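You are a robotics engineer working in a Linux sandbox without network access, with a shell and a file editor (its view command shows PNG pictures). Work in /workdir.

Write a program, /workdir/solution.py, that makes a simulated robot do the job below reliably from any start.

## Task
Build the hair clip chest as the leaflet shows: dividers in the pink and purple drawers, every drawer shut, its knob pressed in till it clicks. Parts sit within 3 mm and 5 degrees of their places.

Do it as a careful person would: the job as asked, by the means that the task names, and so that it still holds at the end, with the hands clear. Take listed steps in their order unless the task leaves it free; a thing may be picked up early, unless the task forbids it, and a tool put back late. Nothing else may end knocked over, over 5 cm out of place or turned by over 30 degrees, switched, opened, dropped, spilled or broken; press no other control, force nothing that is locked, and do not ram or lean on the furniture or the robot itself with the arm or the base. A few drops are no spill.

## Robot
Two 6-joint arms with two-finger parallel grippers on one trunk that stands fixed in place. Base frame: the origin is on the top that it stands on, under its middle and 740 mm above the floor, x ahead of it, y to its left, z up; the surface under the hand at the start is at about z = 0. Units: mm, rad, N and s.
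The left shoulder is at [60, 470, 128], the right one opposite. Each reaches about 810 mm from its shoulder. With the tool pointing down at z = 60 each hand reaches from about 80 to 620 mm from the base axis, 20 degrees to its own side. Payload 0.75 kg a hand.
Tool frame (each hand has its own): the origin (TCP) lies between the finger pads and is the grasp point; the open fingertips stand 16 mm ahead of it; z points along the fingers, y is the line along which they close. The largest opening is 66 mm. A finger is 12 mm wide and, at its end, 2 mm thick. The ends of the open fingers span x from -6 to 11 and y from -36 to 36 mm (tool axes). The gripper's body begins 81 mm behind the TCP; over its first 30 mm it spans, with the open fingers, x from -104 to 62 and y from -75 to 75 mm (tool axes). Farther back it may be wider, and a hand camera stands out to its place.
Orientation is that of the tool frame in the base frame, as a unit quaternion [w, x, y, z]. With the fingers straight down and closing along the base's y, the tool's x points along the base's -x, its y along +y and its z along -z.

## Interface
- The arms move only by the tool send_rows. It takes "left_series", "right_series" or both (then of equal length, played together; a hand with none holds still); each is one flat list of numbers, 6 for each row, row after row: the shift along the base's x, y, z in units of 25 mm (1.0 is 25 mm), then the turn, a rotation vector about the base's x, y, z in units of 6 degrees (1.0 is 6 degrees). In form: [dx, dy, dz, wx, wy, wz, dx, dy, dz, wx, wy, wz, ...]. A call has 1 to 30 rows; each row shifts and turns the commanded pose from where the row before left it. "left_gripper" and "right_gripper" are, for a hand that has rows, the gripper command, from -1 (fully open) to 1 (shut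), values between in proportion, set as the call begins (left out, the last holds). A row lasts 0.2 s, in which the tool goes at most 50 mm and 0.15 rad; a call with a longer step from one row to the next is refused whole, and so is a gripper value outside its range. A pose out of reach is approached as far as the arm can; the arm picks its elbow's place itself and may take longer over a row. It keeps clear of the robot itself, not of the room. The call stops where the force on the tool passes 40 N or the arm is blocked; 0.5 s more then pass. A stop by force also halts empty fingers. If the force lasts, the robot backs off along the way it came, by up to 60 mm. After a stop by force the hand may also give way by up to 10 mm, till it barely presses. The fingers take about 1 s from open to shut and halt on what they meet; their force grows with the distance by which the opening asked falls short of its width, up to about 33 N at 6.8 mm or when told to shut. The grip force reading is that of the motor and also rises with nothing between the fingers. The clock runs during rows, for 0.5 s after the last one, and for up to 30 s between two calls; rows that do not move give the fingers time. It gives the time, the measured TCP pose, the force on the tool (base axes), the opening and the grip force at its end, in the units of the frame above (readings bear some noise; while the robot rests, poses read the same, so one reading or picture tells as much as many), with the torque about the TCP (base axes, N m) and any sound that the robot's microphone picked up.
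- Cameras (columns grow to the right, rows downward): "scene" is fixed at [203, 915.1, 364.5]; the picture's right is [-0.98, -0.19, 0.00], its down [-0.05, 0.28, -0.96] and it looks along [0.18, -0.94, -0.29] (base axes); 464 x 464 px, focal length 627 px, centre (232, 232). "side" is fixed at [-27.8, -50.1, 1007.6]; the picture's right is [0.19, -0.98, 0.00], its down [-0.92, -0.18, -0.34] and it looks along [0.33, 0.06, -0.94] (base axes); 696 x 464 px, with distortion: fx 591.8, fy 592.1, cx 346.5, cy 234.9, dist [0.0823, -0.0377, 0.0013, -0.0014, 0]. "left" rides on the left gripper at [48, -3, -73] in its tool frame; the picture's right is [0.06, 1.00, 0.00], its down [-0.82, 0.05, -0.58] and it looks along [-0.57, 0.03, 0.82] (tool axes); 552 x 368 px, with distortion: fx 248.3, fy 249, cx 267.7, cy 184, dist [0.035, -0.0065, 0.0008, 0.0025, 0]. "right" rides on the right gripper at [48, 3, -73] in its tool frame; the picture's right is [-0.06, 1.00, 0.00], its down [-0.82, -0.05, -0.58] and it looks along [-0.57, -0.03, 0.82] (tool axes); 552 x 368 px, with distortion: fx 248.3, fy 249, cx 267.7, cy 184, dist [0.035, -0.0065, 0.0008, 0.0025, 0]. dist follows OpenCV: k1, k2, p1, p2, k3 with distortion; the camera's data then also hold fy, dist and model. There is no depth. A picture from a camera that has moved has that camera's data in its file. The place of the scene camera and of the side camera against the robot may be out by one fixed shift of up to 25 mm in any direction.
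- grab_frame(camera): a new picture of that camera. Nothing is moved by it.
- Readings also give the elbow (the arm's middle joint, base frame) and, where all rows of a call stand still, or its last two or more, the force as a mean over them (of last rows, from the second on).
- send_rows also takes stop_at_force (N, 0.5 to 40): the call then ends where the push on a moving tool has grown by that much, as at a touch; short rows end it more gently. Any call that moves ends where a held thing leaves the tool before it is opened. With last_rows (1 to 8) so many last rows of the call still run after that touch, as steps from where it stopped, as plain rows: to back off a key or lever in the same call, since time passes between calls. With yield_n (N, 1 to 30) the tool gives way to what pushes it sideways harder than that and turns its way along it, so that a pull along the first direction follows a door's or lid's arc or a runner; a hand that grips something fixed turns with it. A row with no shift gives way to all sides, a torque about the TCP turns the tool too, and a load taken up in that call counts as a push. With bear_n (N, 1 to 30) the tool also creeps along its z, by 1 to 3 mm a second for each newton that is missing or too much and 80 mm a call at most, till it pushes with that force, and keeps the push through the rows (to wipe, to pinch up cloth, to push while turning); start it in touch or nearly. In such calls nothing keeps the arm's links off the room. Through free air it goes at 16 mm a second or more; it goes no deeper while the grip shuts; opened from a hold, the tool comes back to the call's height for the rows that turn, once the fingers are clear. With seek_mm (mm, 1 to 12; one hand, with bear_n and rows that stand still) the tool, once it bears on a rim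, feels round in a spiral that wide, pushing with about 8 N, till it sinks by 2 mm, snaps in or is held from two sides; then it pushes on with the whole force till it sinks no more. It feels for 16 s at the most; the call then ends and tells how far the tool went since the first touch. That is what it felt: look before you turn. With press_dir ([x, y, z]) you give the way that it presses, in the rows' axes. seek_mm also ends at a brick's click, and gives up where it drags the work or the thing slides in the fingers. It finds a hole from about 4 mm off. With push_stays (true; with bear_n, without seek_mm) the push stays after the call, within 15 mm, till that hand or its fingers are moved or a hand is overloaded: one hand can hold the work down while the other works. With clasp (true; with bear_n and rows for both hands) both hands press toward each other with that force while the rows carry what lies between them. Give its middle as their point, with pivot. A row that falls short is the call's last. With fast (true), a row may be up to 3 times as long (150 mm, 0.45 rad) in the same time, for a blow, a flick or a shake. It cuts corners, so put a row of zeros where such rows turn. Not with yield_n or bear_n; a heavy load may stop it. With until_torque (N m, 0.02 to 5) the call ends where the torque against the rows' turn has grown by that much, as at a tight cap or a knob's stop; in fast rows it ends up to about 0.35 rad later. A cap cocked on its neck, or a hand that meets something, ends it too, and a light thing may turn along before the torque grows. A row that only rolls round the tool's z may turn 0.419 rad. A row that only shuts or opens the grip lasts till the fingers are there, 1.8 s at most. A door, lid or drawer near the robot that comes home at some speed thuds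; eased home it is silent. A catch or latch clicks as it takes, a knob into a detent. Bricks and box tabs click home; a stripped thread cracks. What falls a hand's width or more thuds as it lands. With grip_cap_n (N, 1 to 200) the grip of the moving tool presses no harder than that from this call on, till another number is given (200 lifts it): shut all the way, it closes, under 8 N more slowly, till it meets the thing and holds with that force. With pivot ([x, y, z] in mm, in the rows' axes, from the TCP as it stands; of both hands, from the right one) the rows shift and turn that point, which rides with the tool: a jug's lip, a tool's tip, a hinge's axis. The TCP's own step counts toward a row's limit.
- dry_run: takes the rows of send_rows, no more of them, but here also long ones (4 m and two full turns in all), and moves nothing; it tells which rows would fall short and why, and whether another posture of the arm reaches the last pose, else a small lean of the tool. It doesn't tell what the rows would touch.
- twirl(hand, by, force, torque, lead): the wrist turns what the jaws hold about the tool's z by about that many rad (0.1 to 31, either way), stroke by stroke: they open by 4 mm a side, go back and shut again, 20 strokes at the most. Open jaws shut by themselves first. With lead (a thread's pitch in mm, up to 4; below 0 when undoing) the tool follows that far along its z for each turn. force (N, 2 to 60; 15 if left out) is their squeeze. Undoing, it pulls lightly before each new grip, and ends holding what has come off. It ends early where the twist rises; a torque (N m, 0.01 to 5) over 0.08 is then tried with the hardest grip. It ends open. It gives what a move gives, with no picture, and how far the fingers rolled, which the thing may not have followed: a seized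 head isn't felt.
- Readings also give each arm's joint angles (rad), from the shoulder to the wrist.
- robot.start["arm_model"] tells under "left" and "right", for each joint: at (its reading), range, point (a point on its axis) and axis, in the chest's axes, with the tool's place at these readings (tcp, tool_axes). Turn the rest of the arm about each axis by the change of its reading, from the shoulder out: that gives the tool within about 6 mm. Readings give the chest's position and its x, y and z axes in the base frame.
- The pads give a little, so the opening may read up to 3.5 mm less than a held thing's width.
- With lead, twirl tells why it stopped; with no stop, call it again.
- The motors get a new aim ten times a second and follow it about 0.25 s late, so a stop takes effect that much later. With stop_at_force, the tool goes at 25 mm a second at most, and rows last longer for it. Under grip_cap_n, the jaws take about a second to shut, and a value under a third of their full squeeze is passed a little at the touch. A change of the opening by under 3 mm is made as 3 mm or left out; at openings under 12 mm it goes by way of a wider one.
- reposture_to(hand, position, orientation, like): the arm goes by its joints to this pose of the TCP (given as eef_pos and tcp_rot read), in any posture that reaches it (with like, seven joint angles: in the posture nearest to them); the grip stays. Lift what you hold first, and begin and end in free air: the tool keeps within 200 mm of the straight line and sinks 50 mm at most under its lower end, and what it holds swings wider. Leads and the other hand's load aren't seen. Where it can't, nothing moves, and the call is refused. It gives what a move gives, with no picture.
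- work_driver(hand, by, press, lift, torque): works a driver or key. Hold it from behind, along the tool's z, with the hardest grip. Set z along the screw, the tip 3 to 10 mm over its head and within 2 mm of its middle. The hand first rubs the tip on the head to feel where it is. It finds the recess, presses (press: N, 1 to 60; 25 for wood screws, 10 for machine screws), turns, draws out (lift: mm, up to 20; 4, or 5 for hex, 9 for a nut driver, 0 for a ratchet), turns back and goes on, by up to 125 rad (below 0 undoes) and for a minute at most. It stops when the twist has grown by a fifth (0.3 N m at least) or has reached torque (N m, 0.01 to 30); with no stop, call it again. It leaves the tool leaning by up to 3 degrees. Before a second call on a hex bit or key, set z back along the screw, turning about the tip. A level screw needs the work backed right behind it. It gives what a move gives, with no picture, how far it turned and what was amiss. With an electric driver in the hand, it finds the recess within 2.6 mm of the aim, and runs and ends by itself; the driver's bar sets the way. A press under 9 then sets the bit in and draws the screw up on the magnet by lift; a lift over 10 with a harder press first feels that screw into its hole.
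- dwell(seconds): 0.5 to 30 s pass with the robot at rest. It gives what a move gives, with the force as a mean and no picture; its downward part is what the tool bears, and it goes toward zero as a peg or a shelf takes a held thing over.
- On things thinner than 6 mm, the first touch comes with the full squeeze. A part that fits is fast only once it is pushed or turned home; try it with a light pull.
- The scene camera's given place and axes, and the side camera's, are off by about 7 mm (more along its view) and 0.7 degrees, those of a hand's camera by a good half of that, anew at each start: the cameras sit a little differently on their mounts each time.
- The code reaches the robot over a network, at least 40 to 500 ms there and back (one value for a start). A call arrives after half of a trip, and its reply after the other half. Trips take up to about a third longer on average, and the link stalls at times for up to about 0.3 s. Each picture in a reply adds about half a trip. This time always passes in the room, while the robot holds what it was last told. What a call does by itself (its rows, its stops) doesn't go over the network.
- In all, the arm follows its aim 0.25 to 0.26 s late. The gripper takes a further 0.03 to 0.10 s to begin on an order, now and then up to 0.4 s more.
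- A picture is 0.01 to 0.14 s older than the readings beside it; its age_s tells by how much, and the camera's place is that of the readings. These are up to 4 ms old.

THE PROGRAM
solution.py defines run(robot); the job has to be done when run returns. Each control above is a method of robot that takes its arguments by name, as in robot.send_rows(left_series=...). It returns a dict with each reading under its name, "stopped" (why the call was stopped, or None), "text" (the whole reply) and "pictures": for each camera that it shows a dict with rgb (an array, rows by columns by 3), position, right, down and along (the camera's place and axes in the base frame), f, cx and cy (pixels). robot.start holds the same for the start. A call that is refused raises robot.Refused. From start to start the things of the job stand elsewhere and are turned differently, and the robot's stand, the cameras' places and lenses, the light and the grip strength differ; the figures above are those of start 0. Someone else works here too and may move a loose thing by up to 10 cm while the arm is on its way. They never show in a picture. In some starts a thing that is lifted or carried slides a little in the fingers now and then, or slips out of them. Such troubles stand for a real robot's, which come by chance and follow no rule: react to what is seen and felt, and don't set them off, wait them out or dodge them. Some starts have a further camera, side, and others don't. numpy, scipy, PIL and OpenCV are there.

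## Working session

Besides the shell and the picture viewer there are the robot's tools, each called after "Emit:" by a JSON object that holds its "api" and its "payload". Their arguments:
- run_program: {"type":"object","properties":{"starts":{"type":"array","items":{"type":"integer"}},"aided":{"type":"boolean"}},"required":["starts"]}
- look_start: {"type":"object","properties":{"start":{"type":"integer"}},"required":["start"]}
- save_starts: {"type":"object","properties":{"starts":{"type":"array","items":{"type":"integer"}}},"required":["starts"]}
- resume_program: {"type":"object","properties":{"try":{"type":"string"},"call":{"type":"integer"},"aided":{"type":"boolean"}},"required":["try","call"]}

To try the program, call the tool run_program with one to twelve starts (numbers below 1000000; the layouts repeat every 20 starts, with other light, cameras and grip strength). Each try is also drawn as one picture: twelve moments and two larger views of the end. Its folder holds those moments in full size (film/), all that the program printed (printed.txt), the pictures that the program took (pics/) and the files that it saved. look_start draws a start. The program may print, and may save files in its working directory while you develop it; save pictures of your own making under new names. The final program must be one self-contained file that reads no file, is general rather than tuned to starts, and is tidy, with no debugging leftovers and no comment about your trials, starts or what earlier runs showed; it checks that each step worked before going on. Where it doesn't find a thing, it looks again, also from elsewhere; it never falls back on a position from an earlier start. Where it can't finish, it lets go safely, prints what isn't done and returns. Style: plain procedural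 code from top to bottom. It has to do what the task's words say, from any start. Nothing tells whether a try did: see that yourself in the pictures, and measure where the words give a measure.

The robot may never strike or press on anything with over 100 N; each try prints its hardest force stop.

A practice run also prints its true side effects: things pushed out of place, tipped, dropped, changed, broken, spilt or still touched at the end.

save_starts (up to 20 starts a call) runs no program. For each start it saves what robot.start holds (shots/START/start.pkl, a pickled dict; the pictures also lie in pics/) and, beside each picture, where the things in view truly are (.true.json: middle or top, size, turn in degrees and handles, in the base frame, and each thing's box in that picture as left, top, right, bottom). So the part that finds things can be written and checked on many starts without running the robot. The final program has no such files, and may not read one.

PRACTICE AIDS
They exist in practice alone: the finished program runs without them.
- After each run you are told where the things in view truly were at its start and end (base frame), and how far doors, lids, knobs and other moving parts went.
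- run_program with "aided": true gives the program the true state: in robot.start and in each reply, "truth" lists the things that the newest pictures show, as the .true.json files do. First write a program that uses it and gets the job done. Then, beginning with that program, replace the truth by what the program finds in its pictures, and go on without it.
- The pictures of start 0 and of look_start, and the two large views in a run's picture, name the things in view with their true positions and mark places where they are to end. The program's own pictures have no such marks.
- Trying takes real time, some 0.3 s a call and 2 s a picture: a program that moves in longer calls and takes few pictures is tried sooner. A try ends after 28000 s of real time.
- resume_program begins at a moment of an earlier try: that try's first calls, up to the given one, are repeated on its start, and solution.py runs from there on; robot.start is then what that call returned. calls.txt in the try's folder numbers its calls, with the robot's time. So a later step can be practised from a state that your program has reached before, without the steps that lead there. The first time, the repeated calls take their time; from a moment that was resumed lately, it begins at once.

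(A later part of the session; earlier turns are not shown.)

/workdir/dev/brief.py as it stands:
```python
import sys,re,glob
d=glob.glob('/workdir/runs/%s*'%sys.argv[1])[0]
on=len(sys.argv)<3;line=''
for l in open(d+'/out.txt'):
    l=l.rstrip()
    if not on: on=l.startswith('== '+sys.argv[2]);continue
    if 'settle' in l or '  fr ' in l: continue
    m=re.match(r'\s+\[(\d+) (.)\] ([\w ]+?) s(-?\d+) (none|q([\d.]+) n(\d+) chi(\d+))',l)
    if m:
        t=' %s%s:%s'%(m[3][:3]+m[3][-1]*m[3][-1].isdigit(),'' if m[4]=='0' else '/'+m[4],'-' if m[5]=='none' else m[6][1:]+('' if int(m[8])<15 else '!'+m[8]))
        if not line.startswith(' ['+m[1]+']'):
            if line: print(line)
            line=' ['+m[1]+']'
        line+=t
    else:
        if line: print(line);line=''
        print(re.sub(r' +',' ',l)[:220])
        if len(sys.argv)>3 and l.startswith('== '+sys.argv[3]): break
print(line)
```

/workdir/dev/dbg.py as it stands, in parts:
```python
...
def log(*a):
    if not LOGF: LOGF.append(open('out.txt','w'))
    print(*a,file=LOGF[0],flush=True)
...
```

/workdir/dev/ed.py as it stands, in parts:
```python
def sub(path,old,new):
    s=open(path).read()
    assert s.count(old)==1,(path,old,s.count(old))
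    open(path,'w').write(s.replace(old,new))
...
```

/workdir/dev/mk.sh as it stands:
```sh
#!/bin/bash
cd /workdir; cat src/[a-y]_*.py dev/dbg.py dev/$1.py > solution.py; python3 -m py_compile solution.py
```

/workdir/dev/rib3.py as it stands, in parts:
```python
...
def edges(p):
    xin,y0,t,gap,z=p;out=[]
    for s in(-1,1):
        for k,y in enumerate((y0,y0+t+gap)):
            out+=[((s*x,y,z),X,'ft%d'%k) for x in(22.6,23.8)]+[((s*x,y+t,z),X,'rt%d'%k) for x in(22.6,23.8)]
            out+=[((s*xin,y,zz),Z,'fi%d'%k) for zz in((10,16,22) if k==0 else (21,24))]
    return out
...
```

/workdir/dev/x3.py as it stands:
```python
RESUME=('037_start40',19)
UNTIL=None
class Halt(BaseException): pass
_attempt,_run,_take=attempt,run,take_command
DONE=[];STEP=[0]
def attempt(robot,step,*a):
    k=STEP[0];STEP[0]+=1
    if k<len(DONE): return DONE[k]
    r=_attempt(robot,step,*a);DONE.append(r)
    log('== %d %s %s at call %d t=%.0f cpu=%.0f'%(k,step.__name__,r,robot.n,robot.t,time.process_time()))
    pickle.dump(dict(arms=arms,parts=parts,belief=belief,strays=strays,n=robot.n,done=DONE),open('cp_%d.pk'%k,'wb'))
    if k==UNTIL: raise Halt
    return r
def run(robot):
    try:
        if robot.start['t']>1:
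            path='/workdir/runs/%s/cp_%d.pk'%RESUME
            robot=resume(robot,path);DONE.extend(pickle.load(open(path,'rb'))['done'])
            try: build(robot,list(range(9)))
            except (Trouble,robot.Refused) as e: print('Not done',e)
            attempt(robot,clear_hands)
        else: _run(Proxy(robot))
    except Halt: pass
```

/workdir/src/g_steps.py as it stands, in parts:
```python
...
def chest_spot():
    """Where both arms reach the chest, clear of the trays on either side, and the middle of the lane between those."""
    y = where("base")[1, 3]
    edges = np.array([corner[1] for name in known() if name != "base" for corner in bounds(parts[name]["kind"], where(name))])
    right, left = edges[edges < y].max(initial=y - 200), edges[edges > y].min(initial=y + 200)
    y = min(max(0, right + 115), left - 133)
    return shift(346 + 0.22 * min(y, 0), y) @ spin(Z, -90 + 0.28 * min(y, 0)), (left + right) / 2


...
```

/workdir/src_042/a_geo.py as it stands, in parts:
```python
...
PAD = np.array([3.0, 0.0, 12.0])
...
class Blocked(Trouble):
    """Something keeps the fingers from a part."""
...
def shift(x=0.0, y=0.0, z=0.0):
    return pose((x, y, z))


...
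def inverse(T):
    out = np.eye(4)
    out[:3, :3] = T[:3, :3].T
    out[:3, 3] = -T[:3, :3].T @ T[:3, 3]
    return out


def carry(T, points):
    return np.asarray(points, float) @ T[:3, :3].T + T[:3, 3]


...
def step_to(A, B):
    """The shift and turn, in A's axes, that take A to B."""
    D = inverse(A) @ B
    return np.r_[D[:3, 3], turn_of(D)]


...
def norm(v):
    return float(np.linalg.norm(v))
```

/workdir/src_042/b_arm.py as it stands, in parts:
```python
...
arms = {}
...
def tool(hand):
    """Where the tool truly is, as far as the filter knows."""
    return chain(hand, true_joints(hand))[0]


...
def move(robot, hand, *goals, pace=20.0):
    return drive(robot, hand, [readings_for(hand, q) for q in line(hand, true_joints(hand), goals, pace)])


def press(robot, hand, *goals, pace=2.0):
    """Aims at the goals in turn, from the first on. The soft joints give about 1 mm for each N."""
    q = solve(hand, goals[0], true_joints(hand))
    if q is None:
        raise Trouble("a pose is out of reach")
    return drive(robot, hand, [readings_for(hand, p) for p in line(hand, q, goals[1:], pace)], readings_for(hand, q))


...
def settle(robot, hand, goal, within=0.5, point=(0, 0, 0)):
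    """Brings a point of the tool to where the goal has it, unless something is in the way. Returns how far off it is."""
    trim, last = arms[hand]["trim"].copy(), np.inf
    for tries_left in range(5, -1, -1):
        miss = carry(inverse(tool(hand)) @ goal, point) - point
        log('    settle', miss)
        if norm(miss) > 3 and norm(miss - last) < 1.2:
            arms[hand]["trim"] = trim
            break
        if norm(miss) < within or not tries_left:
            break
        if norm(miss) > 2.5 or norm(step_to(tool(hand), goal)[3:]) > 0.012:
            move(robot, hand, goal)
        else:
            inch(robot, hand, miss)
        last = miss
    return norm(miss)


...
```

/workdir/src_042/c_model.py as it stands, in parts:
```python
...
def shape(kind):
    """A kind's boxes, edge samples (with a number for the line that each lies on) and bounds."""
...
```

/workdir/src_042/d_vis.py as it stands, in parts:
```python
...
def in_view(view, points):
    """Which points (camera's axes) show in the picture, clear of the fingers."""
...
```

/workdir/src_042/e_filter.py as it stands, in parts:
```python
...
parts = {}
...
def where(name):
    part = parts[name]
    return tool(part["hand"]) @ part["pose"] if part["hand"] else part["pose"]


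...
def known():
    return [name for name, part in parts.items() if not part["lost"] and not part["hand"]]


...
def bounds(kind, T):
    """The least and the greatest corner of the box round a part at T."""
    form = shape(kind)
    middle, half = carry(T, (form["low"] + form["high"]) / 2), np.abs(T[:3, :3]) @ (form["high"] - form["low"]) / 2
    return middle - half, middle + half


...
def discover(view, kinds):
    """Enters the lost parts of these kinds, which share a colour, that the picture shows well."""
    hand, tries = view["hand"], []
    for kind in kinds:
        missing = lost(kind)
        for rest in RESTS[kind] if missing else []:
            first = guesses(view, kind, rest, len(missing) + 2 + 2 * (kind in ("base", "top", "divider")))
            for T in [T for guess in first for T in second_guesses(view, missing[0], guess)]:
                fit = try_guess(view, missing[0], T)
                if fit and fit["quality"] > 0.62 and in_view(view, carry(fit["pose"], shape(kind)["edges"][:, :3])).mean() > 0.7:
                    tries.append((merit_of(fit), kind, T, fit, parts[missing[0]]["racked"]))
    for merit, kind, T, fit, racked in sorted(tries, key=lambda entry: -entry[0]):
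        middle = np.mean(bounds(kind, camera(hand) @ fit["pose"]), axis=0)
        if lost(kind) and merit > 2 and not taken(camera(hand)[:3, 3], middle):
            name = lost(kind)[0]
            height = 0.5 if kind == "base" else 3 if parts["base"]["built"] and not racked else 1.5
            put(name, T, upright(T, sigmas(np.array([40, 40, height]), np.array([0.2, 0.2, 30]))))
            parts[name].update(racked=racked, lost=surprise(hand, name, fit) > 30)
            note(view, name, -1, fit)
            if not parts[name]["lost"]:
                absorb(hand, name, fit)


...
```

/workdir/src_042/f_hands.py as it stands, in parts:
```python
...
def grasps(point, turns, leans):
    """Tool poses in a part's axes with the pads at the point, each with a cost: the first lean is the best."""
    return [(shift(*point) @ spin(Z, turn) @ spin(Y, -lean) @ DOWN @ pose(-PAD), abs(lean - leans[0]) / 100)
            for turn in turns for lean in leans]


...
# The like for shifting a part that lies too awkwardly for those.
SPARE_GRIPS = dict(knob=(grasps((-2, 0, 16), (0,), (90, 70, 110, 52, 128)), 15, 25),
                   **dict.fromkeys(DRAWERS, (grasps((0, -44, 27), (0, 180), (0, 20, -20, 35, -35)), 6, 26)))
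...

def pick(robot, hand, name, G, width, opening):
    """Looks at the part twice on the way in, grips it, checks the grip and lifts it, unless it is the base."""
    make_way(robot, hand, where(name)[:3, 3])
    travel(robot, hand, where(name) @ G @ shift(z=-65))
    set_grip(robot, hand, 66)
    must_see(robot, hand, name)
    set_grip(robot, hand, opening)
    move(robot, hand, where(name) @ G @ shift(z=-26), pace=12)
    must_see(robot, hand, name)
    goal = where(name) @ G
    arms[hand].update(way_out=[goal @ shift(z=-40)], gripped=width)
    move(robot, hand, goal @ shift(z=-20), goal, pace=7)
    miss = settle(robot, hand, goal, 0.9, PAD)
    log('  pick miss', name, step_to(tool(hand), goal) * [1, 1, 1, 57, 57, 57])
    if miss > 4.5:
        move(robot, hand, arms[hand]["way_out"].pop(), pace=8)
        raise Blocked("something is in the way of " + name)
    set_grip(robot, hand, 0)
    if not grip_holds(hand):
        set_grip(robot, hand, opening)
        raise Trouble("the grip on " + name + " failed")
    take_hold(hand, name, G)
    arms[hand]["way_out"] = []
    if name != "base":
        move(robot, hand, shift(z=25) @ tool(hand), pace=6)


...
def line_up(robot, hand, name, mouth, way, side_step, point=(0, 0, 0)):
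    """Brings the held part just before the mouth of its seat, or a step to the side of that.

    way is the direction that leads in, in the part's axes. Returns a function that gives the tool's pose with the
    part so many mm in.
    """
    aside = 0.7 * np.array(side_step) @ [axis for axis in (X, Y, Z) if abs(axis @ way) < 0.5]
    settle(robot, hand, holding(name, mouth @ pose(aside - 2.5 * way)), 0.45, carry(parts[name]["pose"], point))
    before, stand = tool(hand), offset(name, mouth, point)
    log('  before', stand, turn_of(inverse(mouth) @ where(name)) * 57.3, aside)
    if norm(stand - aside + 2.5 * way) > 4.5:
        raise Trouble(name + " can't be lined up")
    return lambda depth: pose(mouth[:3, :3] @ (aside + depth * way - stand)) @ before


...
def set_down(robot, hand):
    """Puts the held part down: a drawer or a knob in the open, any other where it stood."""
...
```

View /workdir/v/a.jpg

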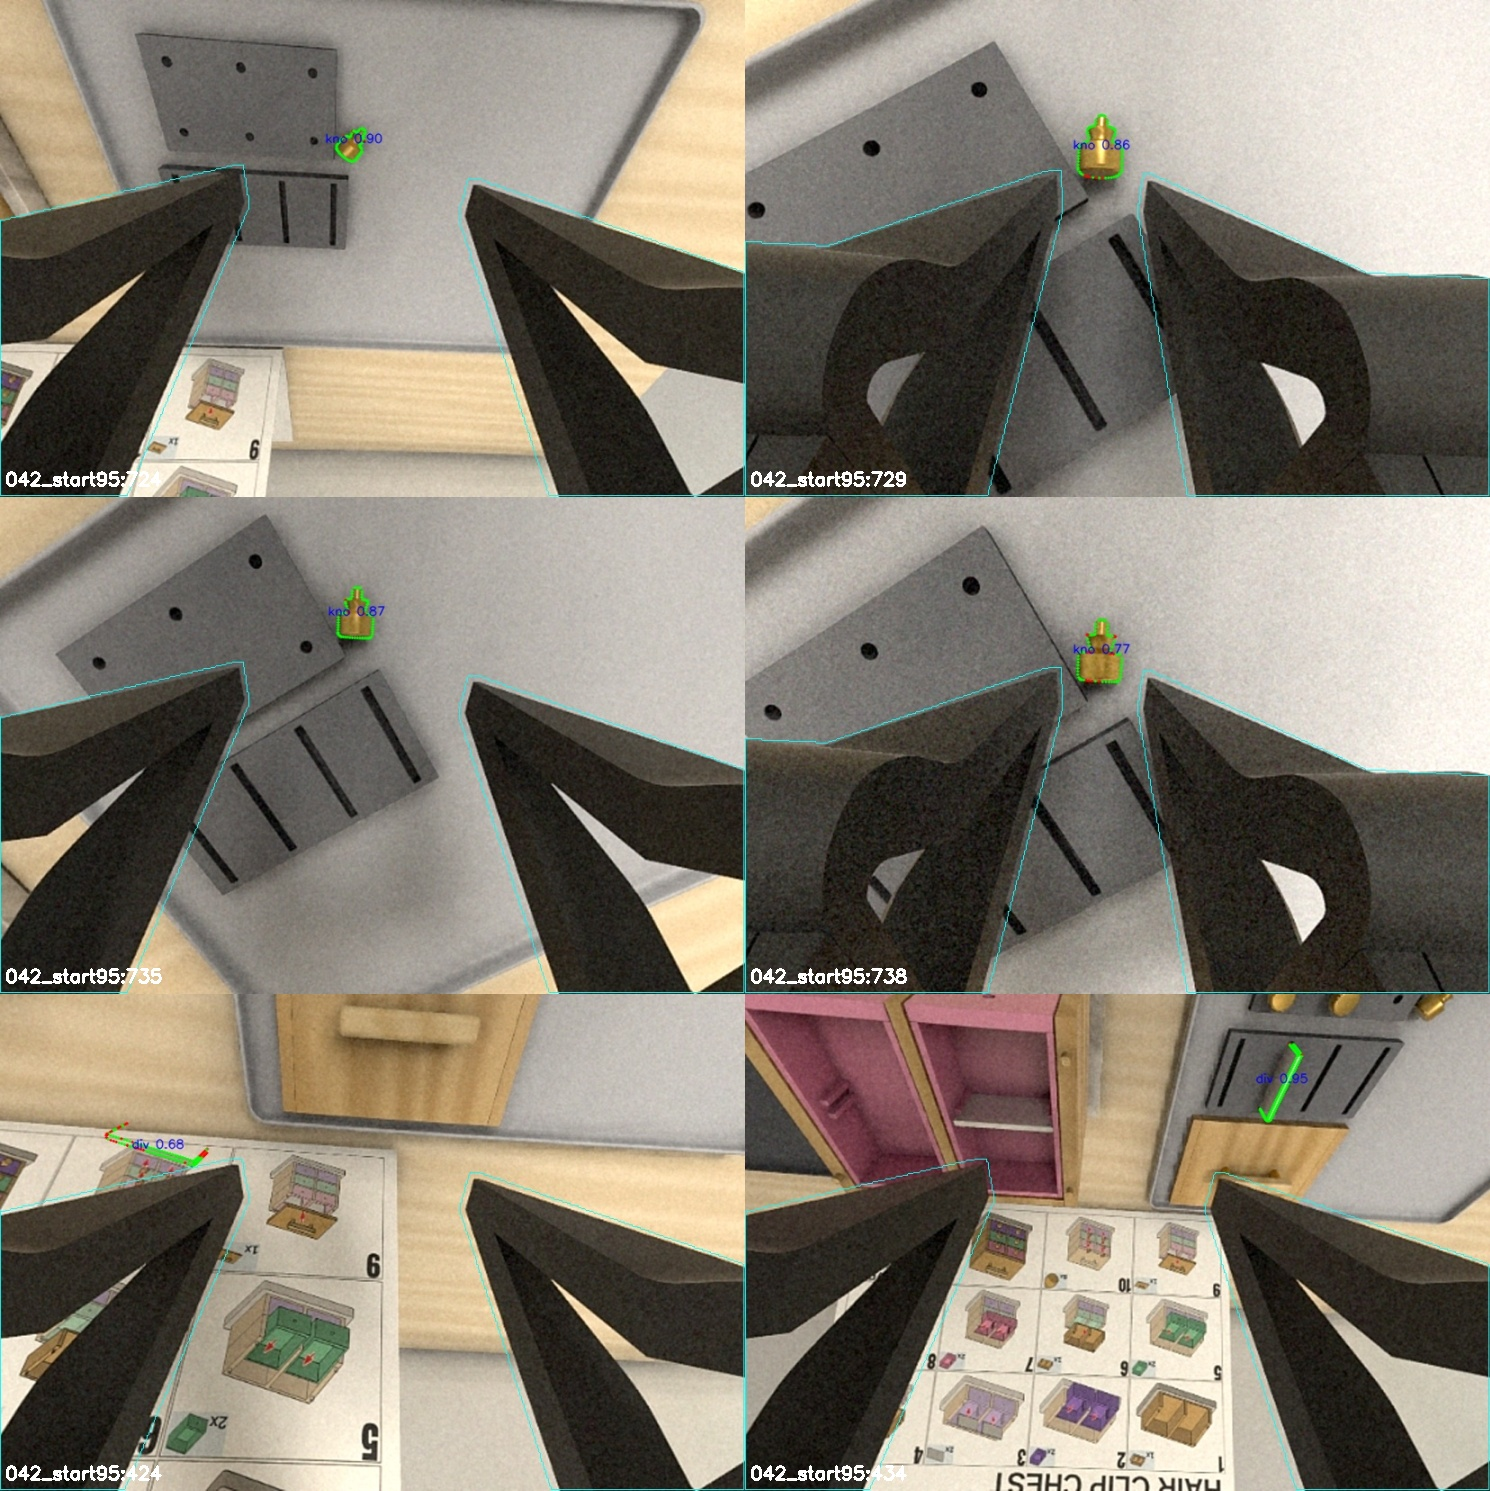

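```bash
cd /workdir; for d in runs/042_start* runs/041_start*; do grep -B14 "TROUBLE.*lined up" $d/out.txt | grep -v "^    \[" | sed "s/  */ /g" | cut -c1-230 | sed "s#^#${d:9}: #"; done | head -150
```

```text
start90:  settle [1.07 2. 1.88]
start90:  fr d left 1.33 0.88 0.76 -0.44 0.95 0.77 -1.0 -0.0 1.0 -1.0 -1.0 1.0 -1.01 0.24 -9.9 7.69 6.81 -9.55 1.89 3.01 -1.87 -2.07 -1.95 0.88
start90:  settle [-1.89 -0.44 -1.85]
start90:  fr d left 1.33 0.88 0.76 -0.44 0.95 0.77 -1.0 1.0 -1.0 1.0 1.0 -1.0 -0.79 0.44 6.68 -0.74 -6.59 -4.24 1.28 3.01 -7.81 2.55 2.13 -4.85
start90:  settle [1.44 0.44 1.85]
start90:  fr i left 1.33 0.88 0.75 -0.44 0.96 0.77 -1.0 0.0 1.0 0.0 -1.0 0.0 -1.25 -0.15 9.05 0.6 -8.07 0.74 0.81 3.28 -3.8 2.11 -1.82 -7.39
start90:  settle [1.82 0.46 2.24]
start90:  fr d left 1.33 0.88 0.76 -0.44 0.95 0.77 -1.0 1.0 1.0 -0.0 -1.0 -1.0 -0.09 -4.58 0.83 -2.06 8.46 2.81 -0.19 3.28 1.0 2.11 -6.62 -7.39
start90:  settle [-0.76 1.59 -2.14]
start90:  fr d left 1.33 0.88 0.76 -0.44 0.95 0.77 -0.0 -1.0 1.0 -1.0 1.0 1.0 0.68 -0.72 -15.8 -2.0 9.42 0.29 -0.24 0.53 1.5 2.11 -1.55 -5.71
start90:  settle [-5.09 -0.6 -3.82]
start90:  before [-0.59 -1.56 -3.67] [-0.46 0.17 -0.21] [0. 0. 0.]
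start90: TROUBLE divider 1 can't be lined up
start93:  settle [-2.05 -0.74 -1.5 ]
start93:  fr d left 1.27 0.63 0.99 -0.66 1.35 1.4 -1.0 -1.0 -1.0 1.0 -1.0 -1.0 -1.31 -1.31 -3.49 -0.11 6.68 0.99 -3.74 3.8 24.67 -4.2 -15.46 -0.38
start93:  settle [-1.58 1.19 -0.97]
start93:  fr i left 1.27 0.63 0.99 -0.66 1.34 1.4 -1.0 0.0 -1.0 0.0 1.0 0.0 1.33 0.06 -5.87 -0.83 3.35 7.11 -4.52 3.02 22.57 -4.27 -11.45 0.22
start93:  settle [-1.06 -0.94 -1.76]
start93:  fr i left 1.26 0.63 0.99 -0.66 1.35 1.39 1.0 0.0 -1.0 0.0 1.0 0.0 0.8 0.1 -3.31 -0.05 -2.05 -0.74 -3.46 3.02 17.88 -4.27 -8.77 0.22
start93:  settle [-0.56 -1.19 -1. ]
start93:  fr i left 1.26 0.63 0.99 -0.66 1.35 1.39 1.0 0.0 -1.0 0.0 -1.0 0.0 -0.68 -5.89 1.96 0.03 -2.42 -6.0 -2.82 3.02 15.23 -4.27 -10.42 0.22
start93:  settle [-1.88 0.3 -1.95]
start93:  fr d left 1.27 0.63 0.99 -0.66 1.35 1.4 -1.0 -1.0 1.0 -1.0 -1.0 1.0 0.08 -6.16 -7.98 1.6 6.36 -4.34 -3.36 3.02 16.8 -4.27 -12.35 0.22
start93:  settle [-3.57 -0.13 -4.58]
start93:  before [-0.15 0.12 -3.3 ] [-0.07 0.37 -0.03] [0. 0. 0.]
start93: TROUBLE divider 1 can't be lined up
start93: --
start93:  settle [-2.04 -0.45 -2.79]
start93:  fr d left 1.27 0.63 0.99 -0.66 1.35 1.4 1.0 1.0 -1.0 -1.0 1.0 -1.0 -0.06 5.19 -14.35 -2.89 8.1 -1.4 -0.03 1.6 11.09 -1.91 -6.62 -0.09
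start93:  settle [-2.15 -0.82 -0.91]
start93:  fr i left 1.27 0.62 1.01 -0.66 1.34 1.4 -1.0 0.0 -1.0 0.0 -1.0 0.0 -1.16 -0.0 -2.69 -1.02 -0.62 -0.23 -0.07 4.71 5.09 -3.64 -1.76 -0.94
start93:  settle [-1.33 -0.14 -0.27]
start93:  fr i left 1.27 0.62 1.0 -0.66 1.34 1.4 -1.0 0.0 -1.0 0.0 0.0 0.0 0.31 -0.46 8.98 0.22 -0.15 5.89 -1.0 4.71 2.94 -3.64 -2.25 -0.94
start93:  settle [2.35 1.59 1.69]
start93:  fr d left 1.27 0.63 0.99 -0.66 1.35 1.4 1.0 1.0 1.0 -1.0 1.0 1.0 -2.56 -3.31 -4.02 1.75 -2.83 -1.8 -0.75 4.71 7.74 -3.64 -2.25 -0.94
start93:  settle [-2.95 -0.73 -1.56]
start93:  fr d left 1.27 0.63 0.99 -0.66 1.35 1.4 -1.0 -1.0 -1.0 1.0 -1.0 -1.0 0.37 -2.29 -14.57 1.2 7.89 -3.6 -2.29 2.73 5.33 -2.6 -3.95 -2.02
start93:  settle [-3.8 -1.15 -4.45]
start93:  before [-1.19 -0.14 -3.34] [-0.12 0.47 -0.1 ] [0. 0. 0.]
start93: TROUBLE divider 1 can't be lined up
start95:  fr i left 1.28 0.67 0.91 -0.72 1.39 1.41 1.0 0.0 0.0 0.0 -1.0 0.0 -1.11 -0.02 0.66 0.06 -0.66 -6.77 0.63 5.9 1.7 -0.3 -0.31 -2.34
start95:  settle [-0.28 0.45 0.47]
start95:  fr i left 1.28 0.67 0.91 -0.72 1.39 1.41 -1.0 0.0 1.0 0.0 0.0 0.0 0.47 -0.14 0.06 0.1 0.13 5.33 -0.26 5.9 1.7 -0.3 -0.84 -2.34
start95:  settle [ 0.16 -0.26 -0.17]
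start95:  before [-0.26 0.23 2.47] [-0.2 0.23 -0.21] [0. 0. 0.]
start95:  pressed [-0.32 -0.56 -9.29]
start95:  settle [-3.61 -0.39 -4.15]
start95:  fr d left 1.28 0.66 0.94 -0.73 1.37 1.43 1.0 -1.0 1.0 -1.0 -1.0 1.0 1.87 -6.25 -2.42 -5.49 3.14 4.4 0.11 5.9 1.75 -0.3 -0.84 -2.34
start95:  settle [-3.16 -0.07 -3.82]
start95:  before [-0.1 -0.08 -2.46] [-0.41 0.4 -0.19] [0. 0. 0.]
start95: TROUBLE divider 2 can't be lined up
```

```bash
cd /workdir; for d in runs/0[2-4]*_start*; do [ -f $d/out.txt ] || continue; awk -v d=${d:5} '/pick miss/{p=$3" "$4} /STOP/{print d, "|", p, "|", $0}' $d/out.txt; done | cut -c1-170 | grep -v "force" | head -60; for s in 89 93; do grep -A0 "  end True\|  end False\|touch" runs/042_start$s/out.txt; done
```

```text
023_start0 | [ 0.52 |   STOP 444 stopped in row 3 (left hand): the held thing left the tool; the commanded pose is now the measured one
023_start0 | [ 0.64 |   STOP 478 stopped in row 3 (left hand): the arm was blocked (hand on the other arm); the commanded pose is now the measured one
023_start0 | [ 0.64 |   STOP 479 stopped in row 4 (left hand): the arm was blocked (hand on the other arm); the commanded pose is now the measured one
023_start0 | [ 0.64 |   STOP 480 stopped in row 5 (left hand): the arm was blocked (hand on the other arm); the commanded pose is now the measured one
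023_start0 | [ 0.64 |   STOP 481 stopped in row 5 (left hand): the arm was blocked (hand on the other arm); the commanded pose is now the measured one
023_start0 | [ 0.64 |   STOP 482 stopped in row 5 (left hand): the arm was blocked (hand on the other arm); the commanded pose is now the measured one
023_start0 | [ 0.64 |   STOP 483 stopped in row 5 (left hand): the arm was blocked (hand on the other arm); the commanded pose is now the measured one
036_start21 | tier 2 |   STOP 290 stopped in row 6 (left hand): the held thing left the tool; the commanded pose is now the measured one
036_start21 | pink 1 |   STOP 344 stopped in row 8 (right hand): the held thing left the tool; the commanded pose is now the measured one
036_start31 | tier 1 |   STOP 215 stopped in row 9 (left hand): the held thing left the tool; the commanded pose is now the measured one
036_start31 | pink 1 |   STOP 381 stopped in row 8 (right hand): the held thing left the tool; the commanded pose is now the measured one
037_start49 | knob 5 |   STOP 1112 stopped in row 3 (left hand): the held thing left the tool; the commanded pose is now the measured one
041_start65 | purple 1 |   STOP 49 stopped in row 8 (right hand): the held thing left the tool; the commanded pose is now the measured one
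042_start81 | tier 1 |   STOP 187 stopped in row 8 (left hand): the held thing left the tool; the commanded pose is now the measured one
042_start91 | tier 2 |   STOP 256 stopped in row 7 (left hand): the held thing left the tool; the commanded pose is now the measured one
042_start91 | tier 2 |   STOP 321 stopped in row 7 (left hand): the held thing left the tool; the commanded pose is now the measured one
042_start98 | purple 2 |   STOP 79 stopped in row 8 (right hand): the held thing left the tool; the commanded pose is now the measured one
  end True [ 0.03  0.03 -0.95] [-0.16  0.19 -0.1 ]
--
  end True [-0.01  0.14  0.02] [ 0.29 -0.03 -0.15]
--
  end True [ 0.09  0.27 -0.05] [ 0.25  0.37 -0.39]
--
  end True [-0.11 -0.04  0.5 ] [-0.36 -0.08 -0.24]
  end True [-0.04  0.07 -0.96] [-0.36 -0.12 -0.03]
--
  end True [-0.11  0.18  0.74] [ 0.41 -0.41 -0.24]
--
  end True [ 0.06  0.16 -0.09] [0.26 0.1  0.22]
--
  end True [0.1  0.12 0.98] [0.62 0.13 0.21]
```

```bash
cd /workdir; cat dev/ed.py; python3 - <<'E'
exec(open('dev/ed.py').read())
sub(E,'''                if fit and fit["quality"] > 0.62 and in_view(view, carry(fit["pose"], shape(kind)["edges"][:, :3])).mean() > 0.7:
''','''                whole = fit and in_view(view, carry(fit["pose"], shape(kind)["edges"][:, :3])).mean() > 0.7
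                if whole and fit["quality"] > (0.78 if kind == "divider" else 0.62):
''')
sub(G,'''    edges = np.array([corner[1] for name in known() if name != "base" for corner in bounds(parts[name]["kind"], where(name))])
    right, left = edges[edges < y].max(initial=y - 200), edges[edges > y].min(initial=y + 200)
''','''    spans = [np.array(bounds(parts[name]["kind"], where(name)))[:, 1] for name in known() if name != "base"]
    # The second nearest part on each side counts, so that one false sighting does no harm.
    right = sorted([y - 200] * 2 + [high for _, high in spans if high < y])[-2]
    left = sorted([y + 200] * 2 + [low for low, _ in spans if low > y])[1]
''')
sub(B,'''    for tries_left in range(5, -1, -1):
        miss = carry(inverse(tool(hand)) @ goal, point) - point
''','''    for tries in range(8):
        miss = carry(inverse(tool(hand)) @ goal, point) - point
''')
sub(B,'''        if norm(miss) < within or not tries_left:
''','''        if norm(miss) < within + 0.04 * tries ** 2 or tries == 7:
''')
sub(F,'''    if norm(stand - aside + 2.5 * way) > 4.5:
''','''    miss = stand - aside + 2.5 * way
    if norm(miss - way * max(0.0, miss @ way)) > 4.5:
''')
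sub(F,'''def pick(robot, hand, name, G, width, opening):
    """Looks at the part twice on the way in, grips it, checks the grip and lifts it, unless it is the base."""''',
'''def pick(robot, hand, name, G, width, opening, short=4.5):
    """Looks at the part twice on the way in, grips it, checks the grip and lifts it, unless it is the base.

    The fingers may stop short of the grasp G by so many mm.
    """''')
sub(F,'''    if miss > 4.5:
        move(robot, hand, arms[hand]["way_out"].pop(), pace=8)
        raise Blocked("something is in the way of " + name)
''','''    if miss > short:
        move(robot, hand, arms[hand]["way_out"].pop(), pace=8)
        raise Blocked("something is in the way of " + name)
    if miss > 3:
        press(robot, hand, goal, tool(hand))
''')
sub(F,'''    pick(robot, hand, name, G, width, opening)
    set_down(robot, hand)
''','''    pick(robot, hand, name, G, width, opening, short=9)
    set_down(robot, hand)
''')
E
sed -i "1s/.*/RESUME=('042_start95',32)/" dev/x3.py; bash dev/mk.sh x3; grep "== 32" runs/042_start95/out.txt
```

```text
def sub(path,old,new):
    s=open(path).read()
    assert s.count(old)==1,(path,old,s.count(old))
    open(path,'w').write(s.replace(old,new))
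def block(path,start,end,new):
    s=open(path).read();i=s.index(start);j=s.index(end,i+1) if end else len(s)
    open(path,'w').write(s[:i]+new+s[j:])
A,B,C,D,E,F,G=['/workdir/src/'+n+'.py' for n in 'a_geo b_arm c_model d_vis e_filter f_hands g_steps'.split()]
== 32 put_knob None at call 720 t=1417 cpu=112
```

Emit:
{"api": "resume_program", "payload": {"try": "042_start95", "call": 720}}

```text
start 95: the program ran to its end; ended at 1669 s after 135 calls; force stops 0; side effects: none; picture: runs/043_start95/film.png
truly, at the start (base frame, mm): clip chest base middle [375.0, 14.0, 32.0], turned -23.0 degrees; chest tier middle [307.0, 385.0, 27.0], turned -90.0 degrees; chest tier middle [439.0, 385.0, 27.0], turned -90.0 degrees; chest top middle [454.0, 228.0, 22.0], turned -90.0 degrees; purple chest drawer middle [425.0, -235.0, 21.0], turned -91.0 degrees; white drawer divider middle [366.0, 283.0, 19.0], turned 0.0 degrees; purple chest drawer middle [307.0, -147.0, 21.0], turned -91.0 degrees; white drawer divider middle [366.0, 248.0, 19.0], turned 0.0 degrees; green chest drawer middle [304.0, -319.0, 21.0], turned -91.0 degrees; green chest drawer middle [427.0, -149.0, 21.0], turned -91.0 degrees; pink chest drawer middle [305.0, -233.0, 21.0], turned -91.0 degrees; white drawer divider middle [366.0, 213.0, 19.0], turned 0.0 degrees; pink chest drawer middle [424.0, -321.0, 21.0], turned -91.0 degrees; white drawer divider middle [366.0, 178.0, 19.0], turned 0.0 degrees; drawer knob middle [275.0, 270.0, 16.0], turned 90.0 degrees; drawer knob middle [275.0, 230.0, 16.0], turned 90.0 degrees
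truly, at the end (base frame, mm): clip chest base middle [348.0, 0.0, 32.0], turned -90.0 degrees; chest tier middle [348.0, 0.0, 80.0], turned -89.0 degrees; chest tier middle [348.0, 0.0, 119.0], turned -89.0 degrees; chest top middle [348.0, 1.0, 153.0], turned 91.0 degrees; purple chest drawer middle [346.0, -31.0, 39.0], turned -89.0 degrees; white drawer divider middle [348.0, 32.0, 118.0], turned 91.0 degrees; purple chest drawer middle [345.0, 32.0, 39.0], turned -90.0 degrees; white drawer divider middle [349.0, -31.0, 40.0], turned 91.0 degrees; green chest drawer middle [346.0, -31.0, 78.0], turned -89.0 degrees; green chest drawer middle [346.0, 32.0, 78.0], turned -89.0 degrees; pink chest drawer middle [345.0, 31.0, 117.0], turned -89.0 degrees; white drawer divider middle [349.0, -31.0, 118.0], turned 91.0 degrees; pink chest drawer middle [346.0, -31.0, 117.0], turned -89.0 degrees; white drawer divider middle [348.0, 32.0, 40.0], turned 90.0 degrees; drawer knob middle [294.0, -32.0, 117.0], turned 91.0 degrees; drawer knob middle [294.0, -32.0, 78.0], turned 91.0 degrees
Trouble: the grip on knob 6 failed
Trouble: stopped in row 4 (left hand): the held thing left the tool; the commanded pose is now the measured one
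Trouble: stopped in row 4 (left hand): the held thing left the tool; the commanded pose is now the measured one
Trouble: stopped in row 4 (left hand): the held thing left the tool; the commanded pose is now the measured one
Trouble: stopped in row 3 (left hand): the held thing left the tool; the commanded pose is now the measured one
Not done stopped in row 3 (left hand): the held thing left the tool; the commanded pose is now the measured one
```

```bash
cd /workdir; python3 dev/brief.py 043_start95 | cut -c1-200; ls runs/043_start95/*.jpg | tr '\n' ' '; grep -n "gripper" runs/043_start95/calls.txt | tail -5 | cut -c1-250
```

```text
 [724] kno6/-1:.87
 [726] kno6:.88
 [729] kno6:.85
 pick miss knob 6 [-1.73 -0.42 8.47 0.09 1.12 -0.27]
 [735] kno6:.89
 [738] kno6:.74
 pick miss knob 6 [ 0.14 1.39 6.36 -0.02 0.64 -0.42]
TROUBLE the grip on knob 6 failed
 [748] kno6/-1:.85
 [750] kno6:.84
 [753] kno6:.84
 pick miss knob 6 [-1.78 0.44 8.58 0.36 1.26 -0.16]
 [759] kno6:.88!56
 moved knob 6 1
 [762] kno6:.76
 pick miss knob 6 [ 0.22 0.38 4.71 0.23 0.45 -0.09]
 STOP 767 stopped in row 4 (left hand): the held thing left the tool; the commanded pose is now the measured one
TROUBLE stopped in row 4 (left hand): the held thing left the tool; the commanded pose is now the measured one
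 [773] kno6/-1:.75
 [775] kno6/-1:.83
 [777] kno6:.81
 [780] kno6:.82
 pick miss knob 6 [-1.64 0.39 8.25 0.2 1.01 -0.17]
 [786] kno6:.89
 [789] kno6:.73
 pick miss knob 6 [-0.52 -0.46 6.4 0.4 0.78 -0.2 ]
 STOP 794 stopped in row 4 (left hand): the held thing left the tool; the commanded pose is now the measured one
TROUBLE stopped in row 4 (left hand): the held thing left the tool; the commanded pose is now the measured one
 [800] kno6/-1:.79
 [802] kno6/-1:.83
 [804] kno6:.86
 [807] kno6:.83
 pick miss knob 6 [-1.22 0.29 9.2 0.21 1.36 -0.09]
 [813] kno6:.90!15
 [816] kno6:.73
 pick miss knob 6 [-0.62 -0.32 6.64 0.22 0.98 -0.15]
 STOP 821 stopped in row 4 (left hand): the held thing left the tool; the commanded pose is now the measured one
TROUBLE stopped in row 4 (left hand): the held thing left the tool; the commanded pose is now the measured one
 [827] kno6/-1:.85
 [829] kno6/-1:.88
 [831] kno6:.88
 [834] kno6:.87
 pick miss knob 6 [-0.95 0.03 9.13 0.39 1.12 -0.15]
 [840] kno6:.92
 [843] kno6:.74
 pick miss knob 6 [-0.09 0.09 6.85 0.03 0.6 -0.32]
 STOP 848 stopped in row 3 (left hand): the held thing left the tool; the commanded pose is now the measured one
TROUBLE stopped in row 3 (left hand): the held thing left the tool; the commanded pose is now the measured one
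== 34 clear_hands None at call 855 t=1669 cpu=13

runs/043_start95/0724.jpg runs/043_start95/0726.jpg runs/043_start95/0729.jpg runs/043_start95/0735.jpg runs/043_start95/0738.jpg runs/043_start95/0748.jpg runs/043_start95/0750.jpg runs/043_start95/0753.jpg runs/043_start95/0759.jpg runs/043_start95/0762.jpg runs/043_start95/0773.jpg runs/043_start95/0775.jpg runs/043_start95/0777.jpg runs/043_start95/0780.jpg runs/043_start95/0786.jpg runs/043_start95/0789.jpg runs/043_start95/0800.jpg runs/043_start95/0802.jpg runs/043_start95/0804.jpg runs/043_start95/0807.jpg runs/043_start95/0813.jpg runs/043_start95/0816.jpg runs/043_start95/0827.jpg runs/043_start95/0829.jpg runs/043_start95/0831.jpg runs/043_start95/0834.jpg runs/043_start95/0840.jpg runs/043_start95/0843.jpg 
```

```bash
cd /workdir; python3 - <<'E'
import cv2,glob,numpy as np
ims=[]
for d in sorted(glob.glob('runs/04[12]_*')):
    im=cv2.imread(d+'/0008.jpg')
    if im is None: continue
    im=cv2.resize(im[0:400,100:700],None,fx=.5,fy=.5,interpolation=cv2.INTER_AREA)
    cv2.putText(im,d[5:],(3,15),0,.5,(0,0,255),1);ims.append(im)
ims+=[ims[0]*0]*(-len(ims)%5)
cv2.imwrite('v/a.jpg',np.vstack([np.hstack(ims[i:i+5]) for i in range(0,len(ims),5)]))
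E
```

```text
(no output)
```

View /workdir/v/a.jpg

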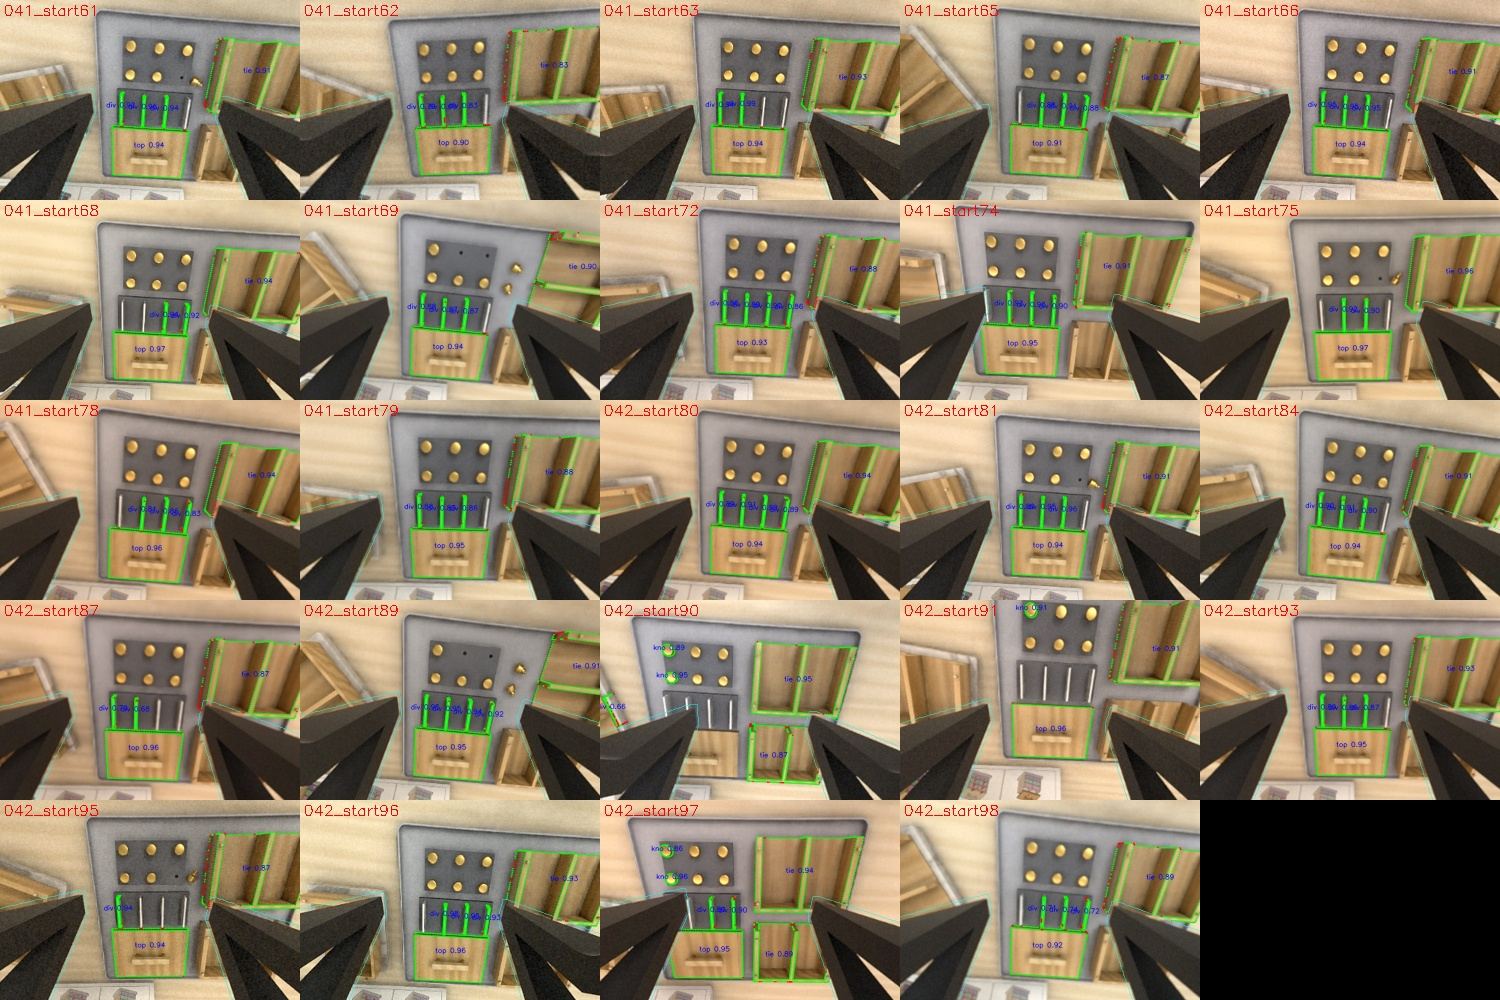

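```bash
cd /workdir; python3 - <<'E'
exec(open('dev/ed.py').read())
sub(F,'''def pick(robot, hand, name, G, width, opening, short=4.5):
    """Looks at the part twice on the way in, grips it, checks the grip and lifts it, unless it is the base.

    The fingers may stop short of the grasp G by so many mm.
    """''','''def rake(robot, hand, goal):
    """Where a finger has landed on a rack, draws the knob between the open fingers sideways till both can sink.

    Returns how far they stay short of the grasp.
    """
    racks = np.mean([part["origin"][:3, 3] for part in parts.values() if part["kind"] in ("divider", "knob") and "origin" in part], 0)
    away = 17 if (goal[:3, 3] - racks) @ goal[:3, 1] > 0 else -17
    lightly = shift(z=tool(hand)[2, 3] - goal[2, 3] - 1)
    for aside in (goal @ shift(y=away), goal @ shift(y=-away)):
        press(robot, hand, goal, lightly @ goal, lightly @ aside, aside)
        goal, miss = aside, settle(robot, hand, aside, 1.2, PAD)
        log('  raked', step_to(tool(hand), goal))
        if miss < 4:
            break
    return miss


def pick(robot, hand, name, G, width, opening):
    """Looks at the part twice on the way in, grips it, checks the grip and lifts it, unless it is the base."""''')
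sub(F,'''    if miss > short:
        move(robot, hand, arms[hand]["way_out"].pop(), pace=8)
        raise Blocked("something is in the way of " + name)
    if miss > 3:
        press(robot, hand, goal, tool(hand))
''','''    if miss > 4 and parts[name]["kind"] == "knob" and not parts[name]["racked"]:
        miss = rake(robot, hand, goal)
    if miss > 4.5:
        move(robot, hand, arms[hand]["way_out"].pop(), pace=8)
        raise Blocked("something is in the way of " + name)
''')
sub(F,'''    pick(robot, hand, name, G, width, opening, short=9)
''','''    pick(robot, hand, name, G, width, opening)
''')
sub(F,"grasps((-2, 0, 16), (0,), (90, 70, 110, 52, 128))","grasps((-1, 0, 14), (0,), (90, 70, 110, 52, 128))")
E
bash dev/mk.sh x3
```

```text
(no output)
```

Emit:
{"api": "resume_program", "payload": {"try": "042_start95", "call": 720}}

```text
start 95: the program ran to its end; ended at 1769 s after 162 calls; force stops 0; side effects: none; picture: runs/044_start95/film.png
truly, at the start (base frame, mm): clip chest base middle [375.0, 14.0, 32.0], turned -23.0 degrees; chest tier middle [307.0, 385.0, 27.0], turned -90.0 degrees; chest tier middle [439.0, 385.0, 27.0], turned -90.0 degrees; chest top middle [454.0, 228.0, 22.0], turned -90.0 degrees; purple chest drawer middle [425.0, -235.0, 21.0], turned -91.0 degrees; white drawer divider middle [366.0, 283.0, 19.0], turned 0.0 degrees; purple chest drawer middle [307.0, -147.0, 21.0], turned -91.0 degrees; white drawer divider middle [366.0, 248.0, 19.0], turned 0.0 degrees; green chest drawer middle [304.0, -319.0, 21.0], turned -91.0 degrees; green chest drawer middle [427.0, -149.0, 21.0], turned -91.0 degrees; pink chest drawer middle [305.0, -233.0, 21.0], turned -91.0 degrees; white drawer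 divider middle [366.0, 213.0, 19.0], turned 0.0 degrees; pink chest drawer middle [424.0, -321.0, 21.0], turned -91.0 degrees; white drawer divider middle [366.0, 178.0, 19.0], turned 0.0 degrees; drawer knob middle [275.0, 270.0, 16.0], turned 90.0 degrees; drawer knob middle [275.0, 230.0, 16.0], turned 90.0 degrees
truly, at the end (base frame, mm): clip chest base middle [348.0, 0.0, 32.0], turned -90.0 degrees; chest tier middle [349.0, 0.0, 80.0], turned -90.0 degrees; chest tier middle [349.0, 0.0, 119.0], turned -90.0 degrees; chest top middle [349.0, 0.0, 153.0], turned 91.0 degrees; purple chest drawer middle [346.0, -31.0, 39.0], turned -89.0 degrees; purple chest drawer middle [346.0, 32.0, 39.0], turned -90.0 degrees; green chest drawer middle [347.0, -31.0, 78.0], turned -89.0 degrees; green chest drawer middle [346.0, 32.0, 78.0], turned -89.0 degrees; pink chest drawer middle [346.0, 32.0, 117.0], turned -89.0 degrees; pink chest drawer middle [347.0, -31.0, 117.0], turned -89.0 degrees; drawer knob middle [295.0, -32.0, 117.0], turned 91.0 degrees; drawer knob middle [295.0, -32.0, 78.0], turned 91.0 degrees; drawer knob middle [294.0, -32.0, 39.0], turned -89.0 degrees; drawer knob middle [294.0, 31.0, 117.0], turned 91.0 degrees; drawer knob middle [294.0, 32.0, 78.0], turned -89.0 degrees; drawer knob middle [294.0, 32.0, 39.0], turned 90.0 degrees
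Trouble: knob 6 is not where it was
Trouble: knob 6 is not where it was
Trouble: knob 6 has fallen out
```

```bash
cd /workdir; python3 dev/brief.py 044_start95 | cut -c1-200 | head -60
```

```text
 [724] kno6/-1:.90
 [726] kno6:.89
 [729] kno6:.91
 pick miss knob 6 [-1.72 -0.43 8.52 0.1 1.3 -0.34]
 raked [-4.04 2.94 6.25 -0. 0.01 -0.02]
 raked [-4.64 -4. 5.93 0.01 0. -0.01]
 [739] kno6:.16 kno6/3:.36!180 kno6/9:.51!310
 [741] kno6:.14 kno6/3:.35!151 kno6/9:.40!166
TROUBLE knob 6 is not where it was
 [745] kno6/-1:.79
 [747] kno6/-1:.79
 [749] kno6:.53 kno6/3:.52 kno6/9:.52
 [752] kno6:.56
 pick miss knob 6 [-2.09 0.17 10.86 -0.69 1.54 -0.29]
 raked [-3.45 1.35 1.67 0. -0. -0.01]
 raked [-6. -0.87 5.05 0. -0.01 -0.01]
 [762] kno6:.00 kno6/3:.25!535 kno6/9:.27!556
 [764] kno6:.01 kno6/3:.28!439 kno6/9:.27!465
TROUBLE knob 6 is not where it was
 [768] kno6/-1:.73
 [770] kno6/-1:.81
 [772] kno6:.57
 [775] kno6:.51 kno6/3:.51 kno6/9:.52
 pick miss knob 6 [ 0.03 1.56 3.73 -0.46 0.17 0.03]
 raked [-2.16 2.22 2.18 -0.01 0. -0. ]
 [785] tie2:.83 pin1:.81!22 pin1/3:.82!23
 moved pink 1 0.5
 [785] kno6:.30 kno6/3:.33 kno6/9:.53
 [787] tie2:.82 pin1:.83 pin1/3:.83 kno6:.26 kno6/3:.26 kno6/9:.47
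 before [ 0.78 -0.45 2.35] [-0.18 0.09 -0.07] [0. 0. 0.]
 wipe [1.58 1.23 0.25] (0, 0)
 wipe [ 0.29 -0.03 0.18] (-4, 0)
 wipe [-3.81 -0.11 -2.11] (0, 0)
 sunk [-3.6 0.26 -2.27]
 push 4 0.0
 push 8 0.12266366873672307
 push 12 0.2738308708142122
 push 16 0.7567618154768
 pushed 20 False
 [802] tie2:.78!33
 moved tier 2 0.5
 [802] pin1:.74 pin1/3:.76 pin1/9:.76 kno6:.19 kno6/3:.20 kno6/9:.21!132
 unclicked 2.6594297055395373
 [805] tie2:.87 kno6:.01 kno6/3:.05 kno6/9:.05
TROUBLE knob 6 has fallen out
 [816] kno6/-1:.86
 [818] kno6/-1:.86
 [822] kno6:.94
 [825] kno6:.96
 pick miss knob 6 [-0.82 -0.33 0.15 0.03 -0.04 0.34]
 [837] kno6/-1:.85
 [839] kno6/-1:.81
 [841] kno6:.95
 [844] kno6:.96
 pick miss knob 6 [-1.28 -0.23 0.37 -0.53 -0.56 0.04]
 [856] top:.95
 held [ 8.93 -0.34 1.27 0.02 0.02 -0.01] [-1.2, 2.5, 25.4]
 [864] tie2:.86 pin1:.94 pin1/3:.94 kno6:.69
 [866] tie2:.83 pin1:.95 pin1/3:.95 kno6:.74
 before [-0.27 -0.11 2.83] [ 0.13 -0.25 -0.06] [0. 0. 0.]
```

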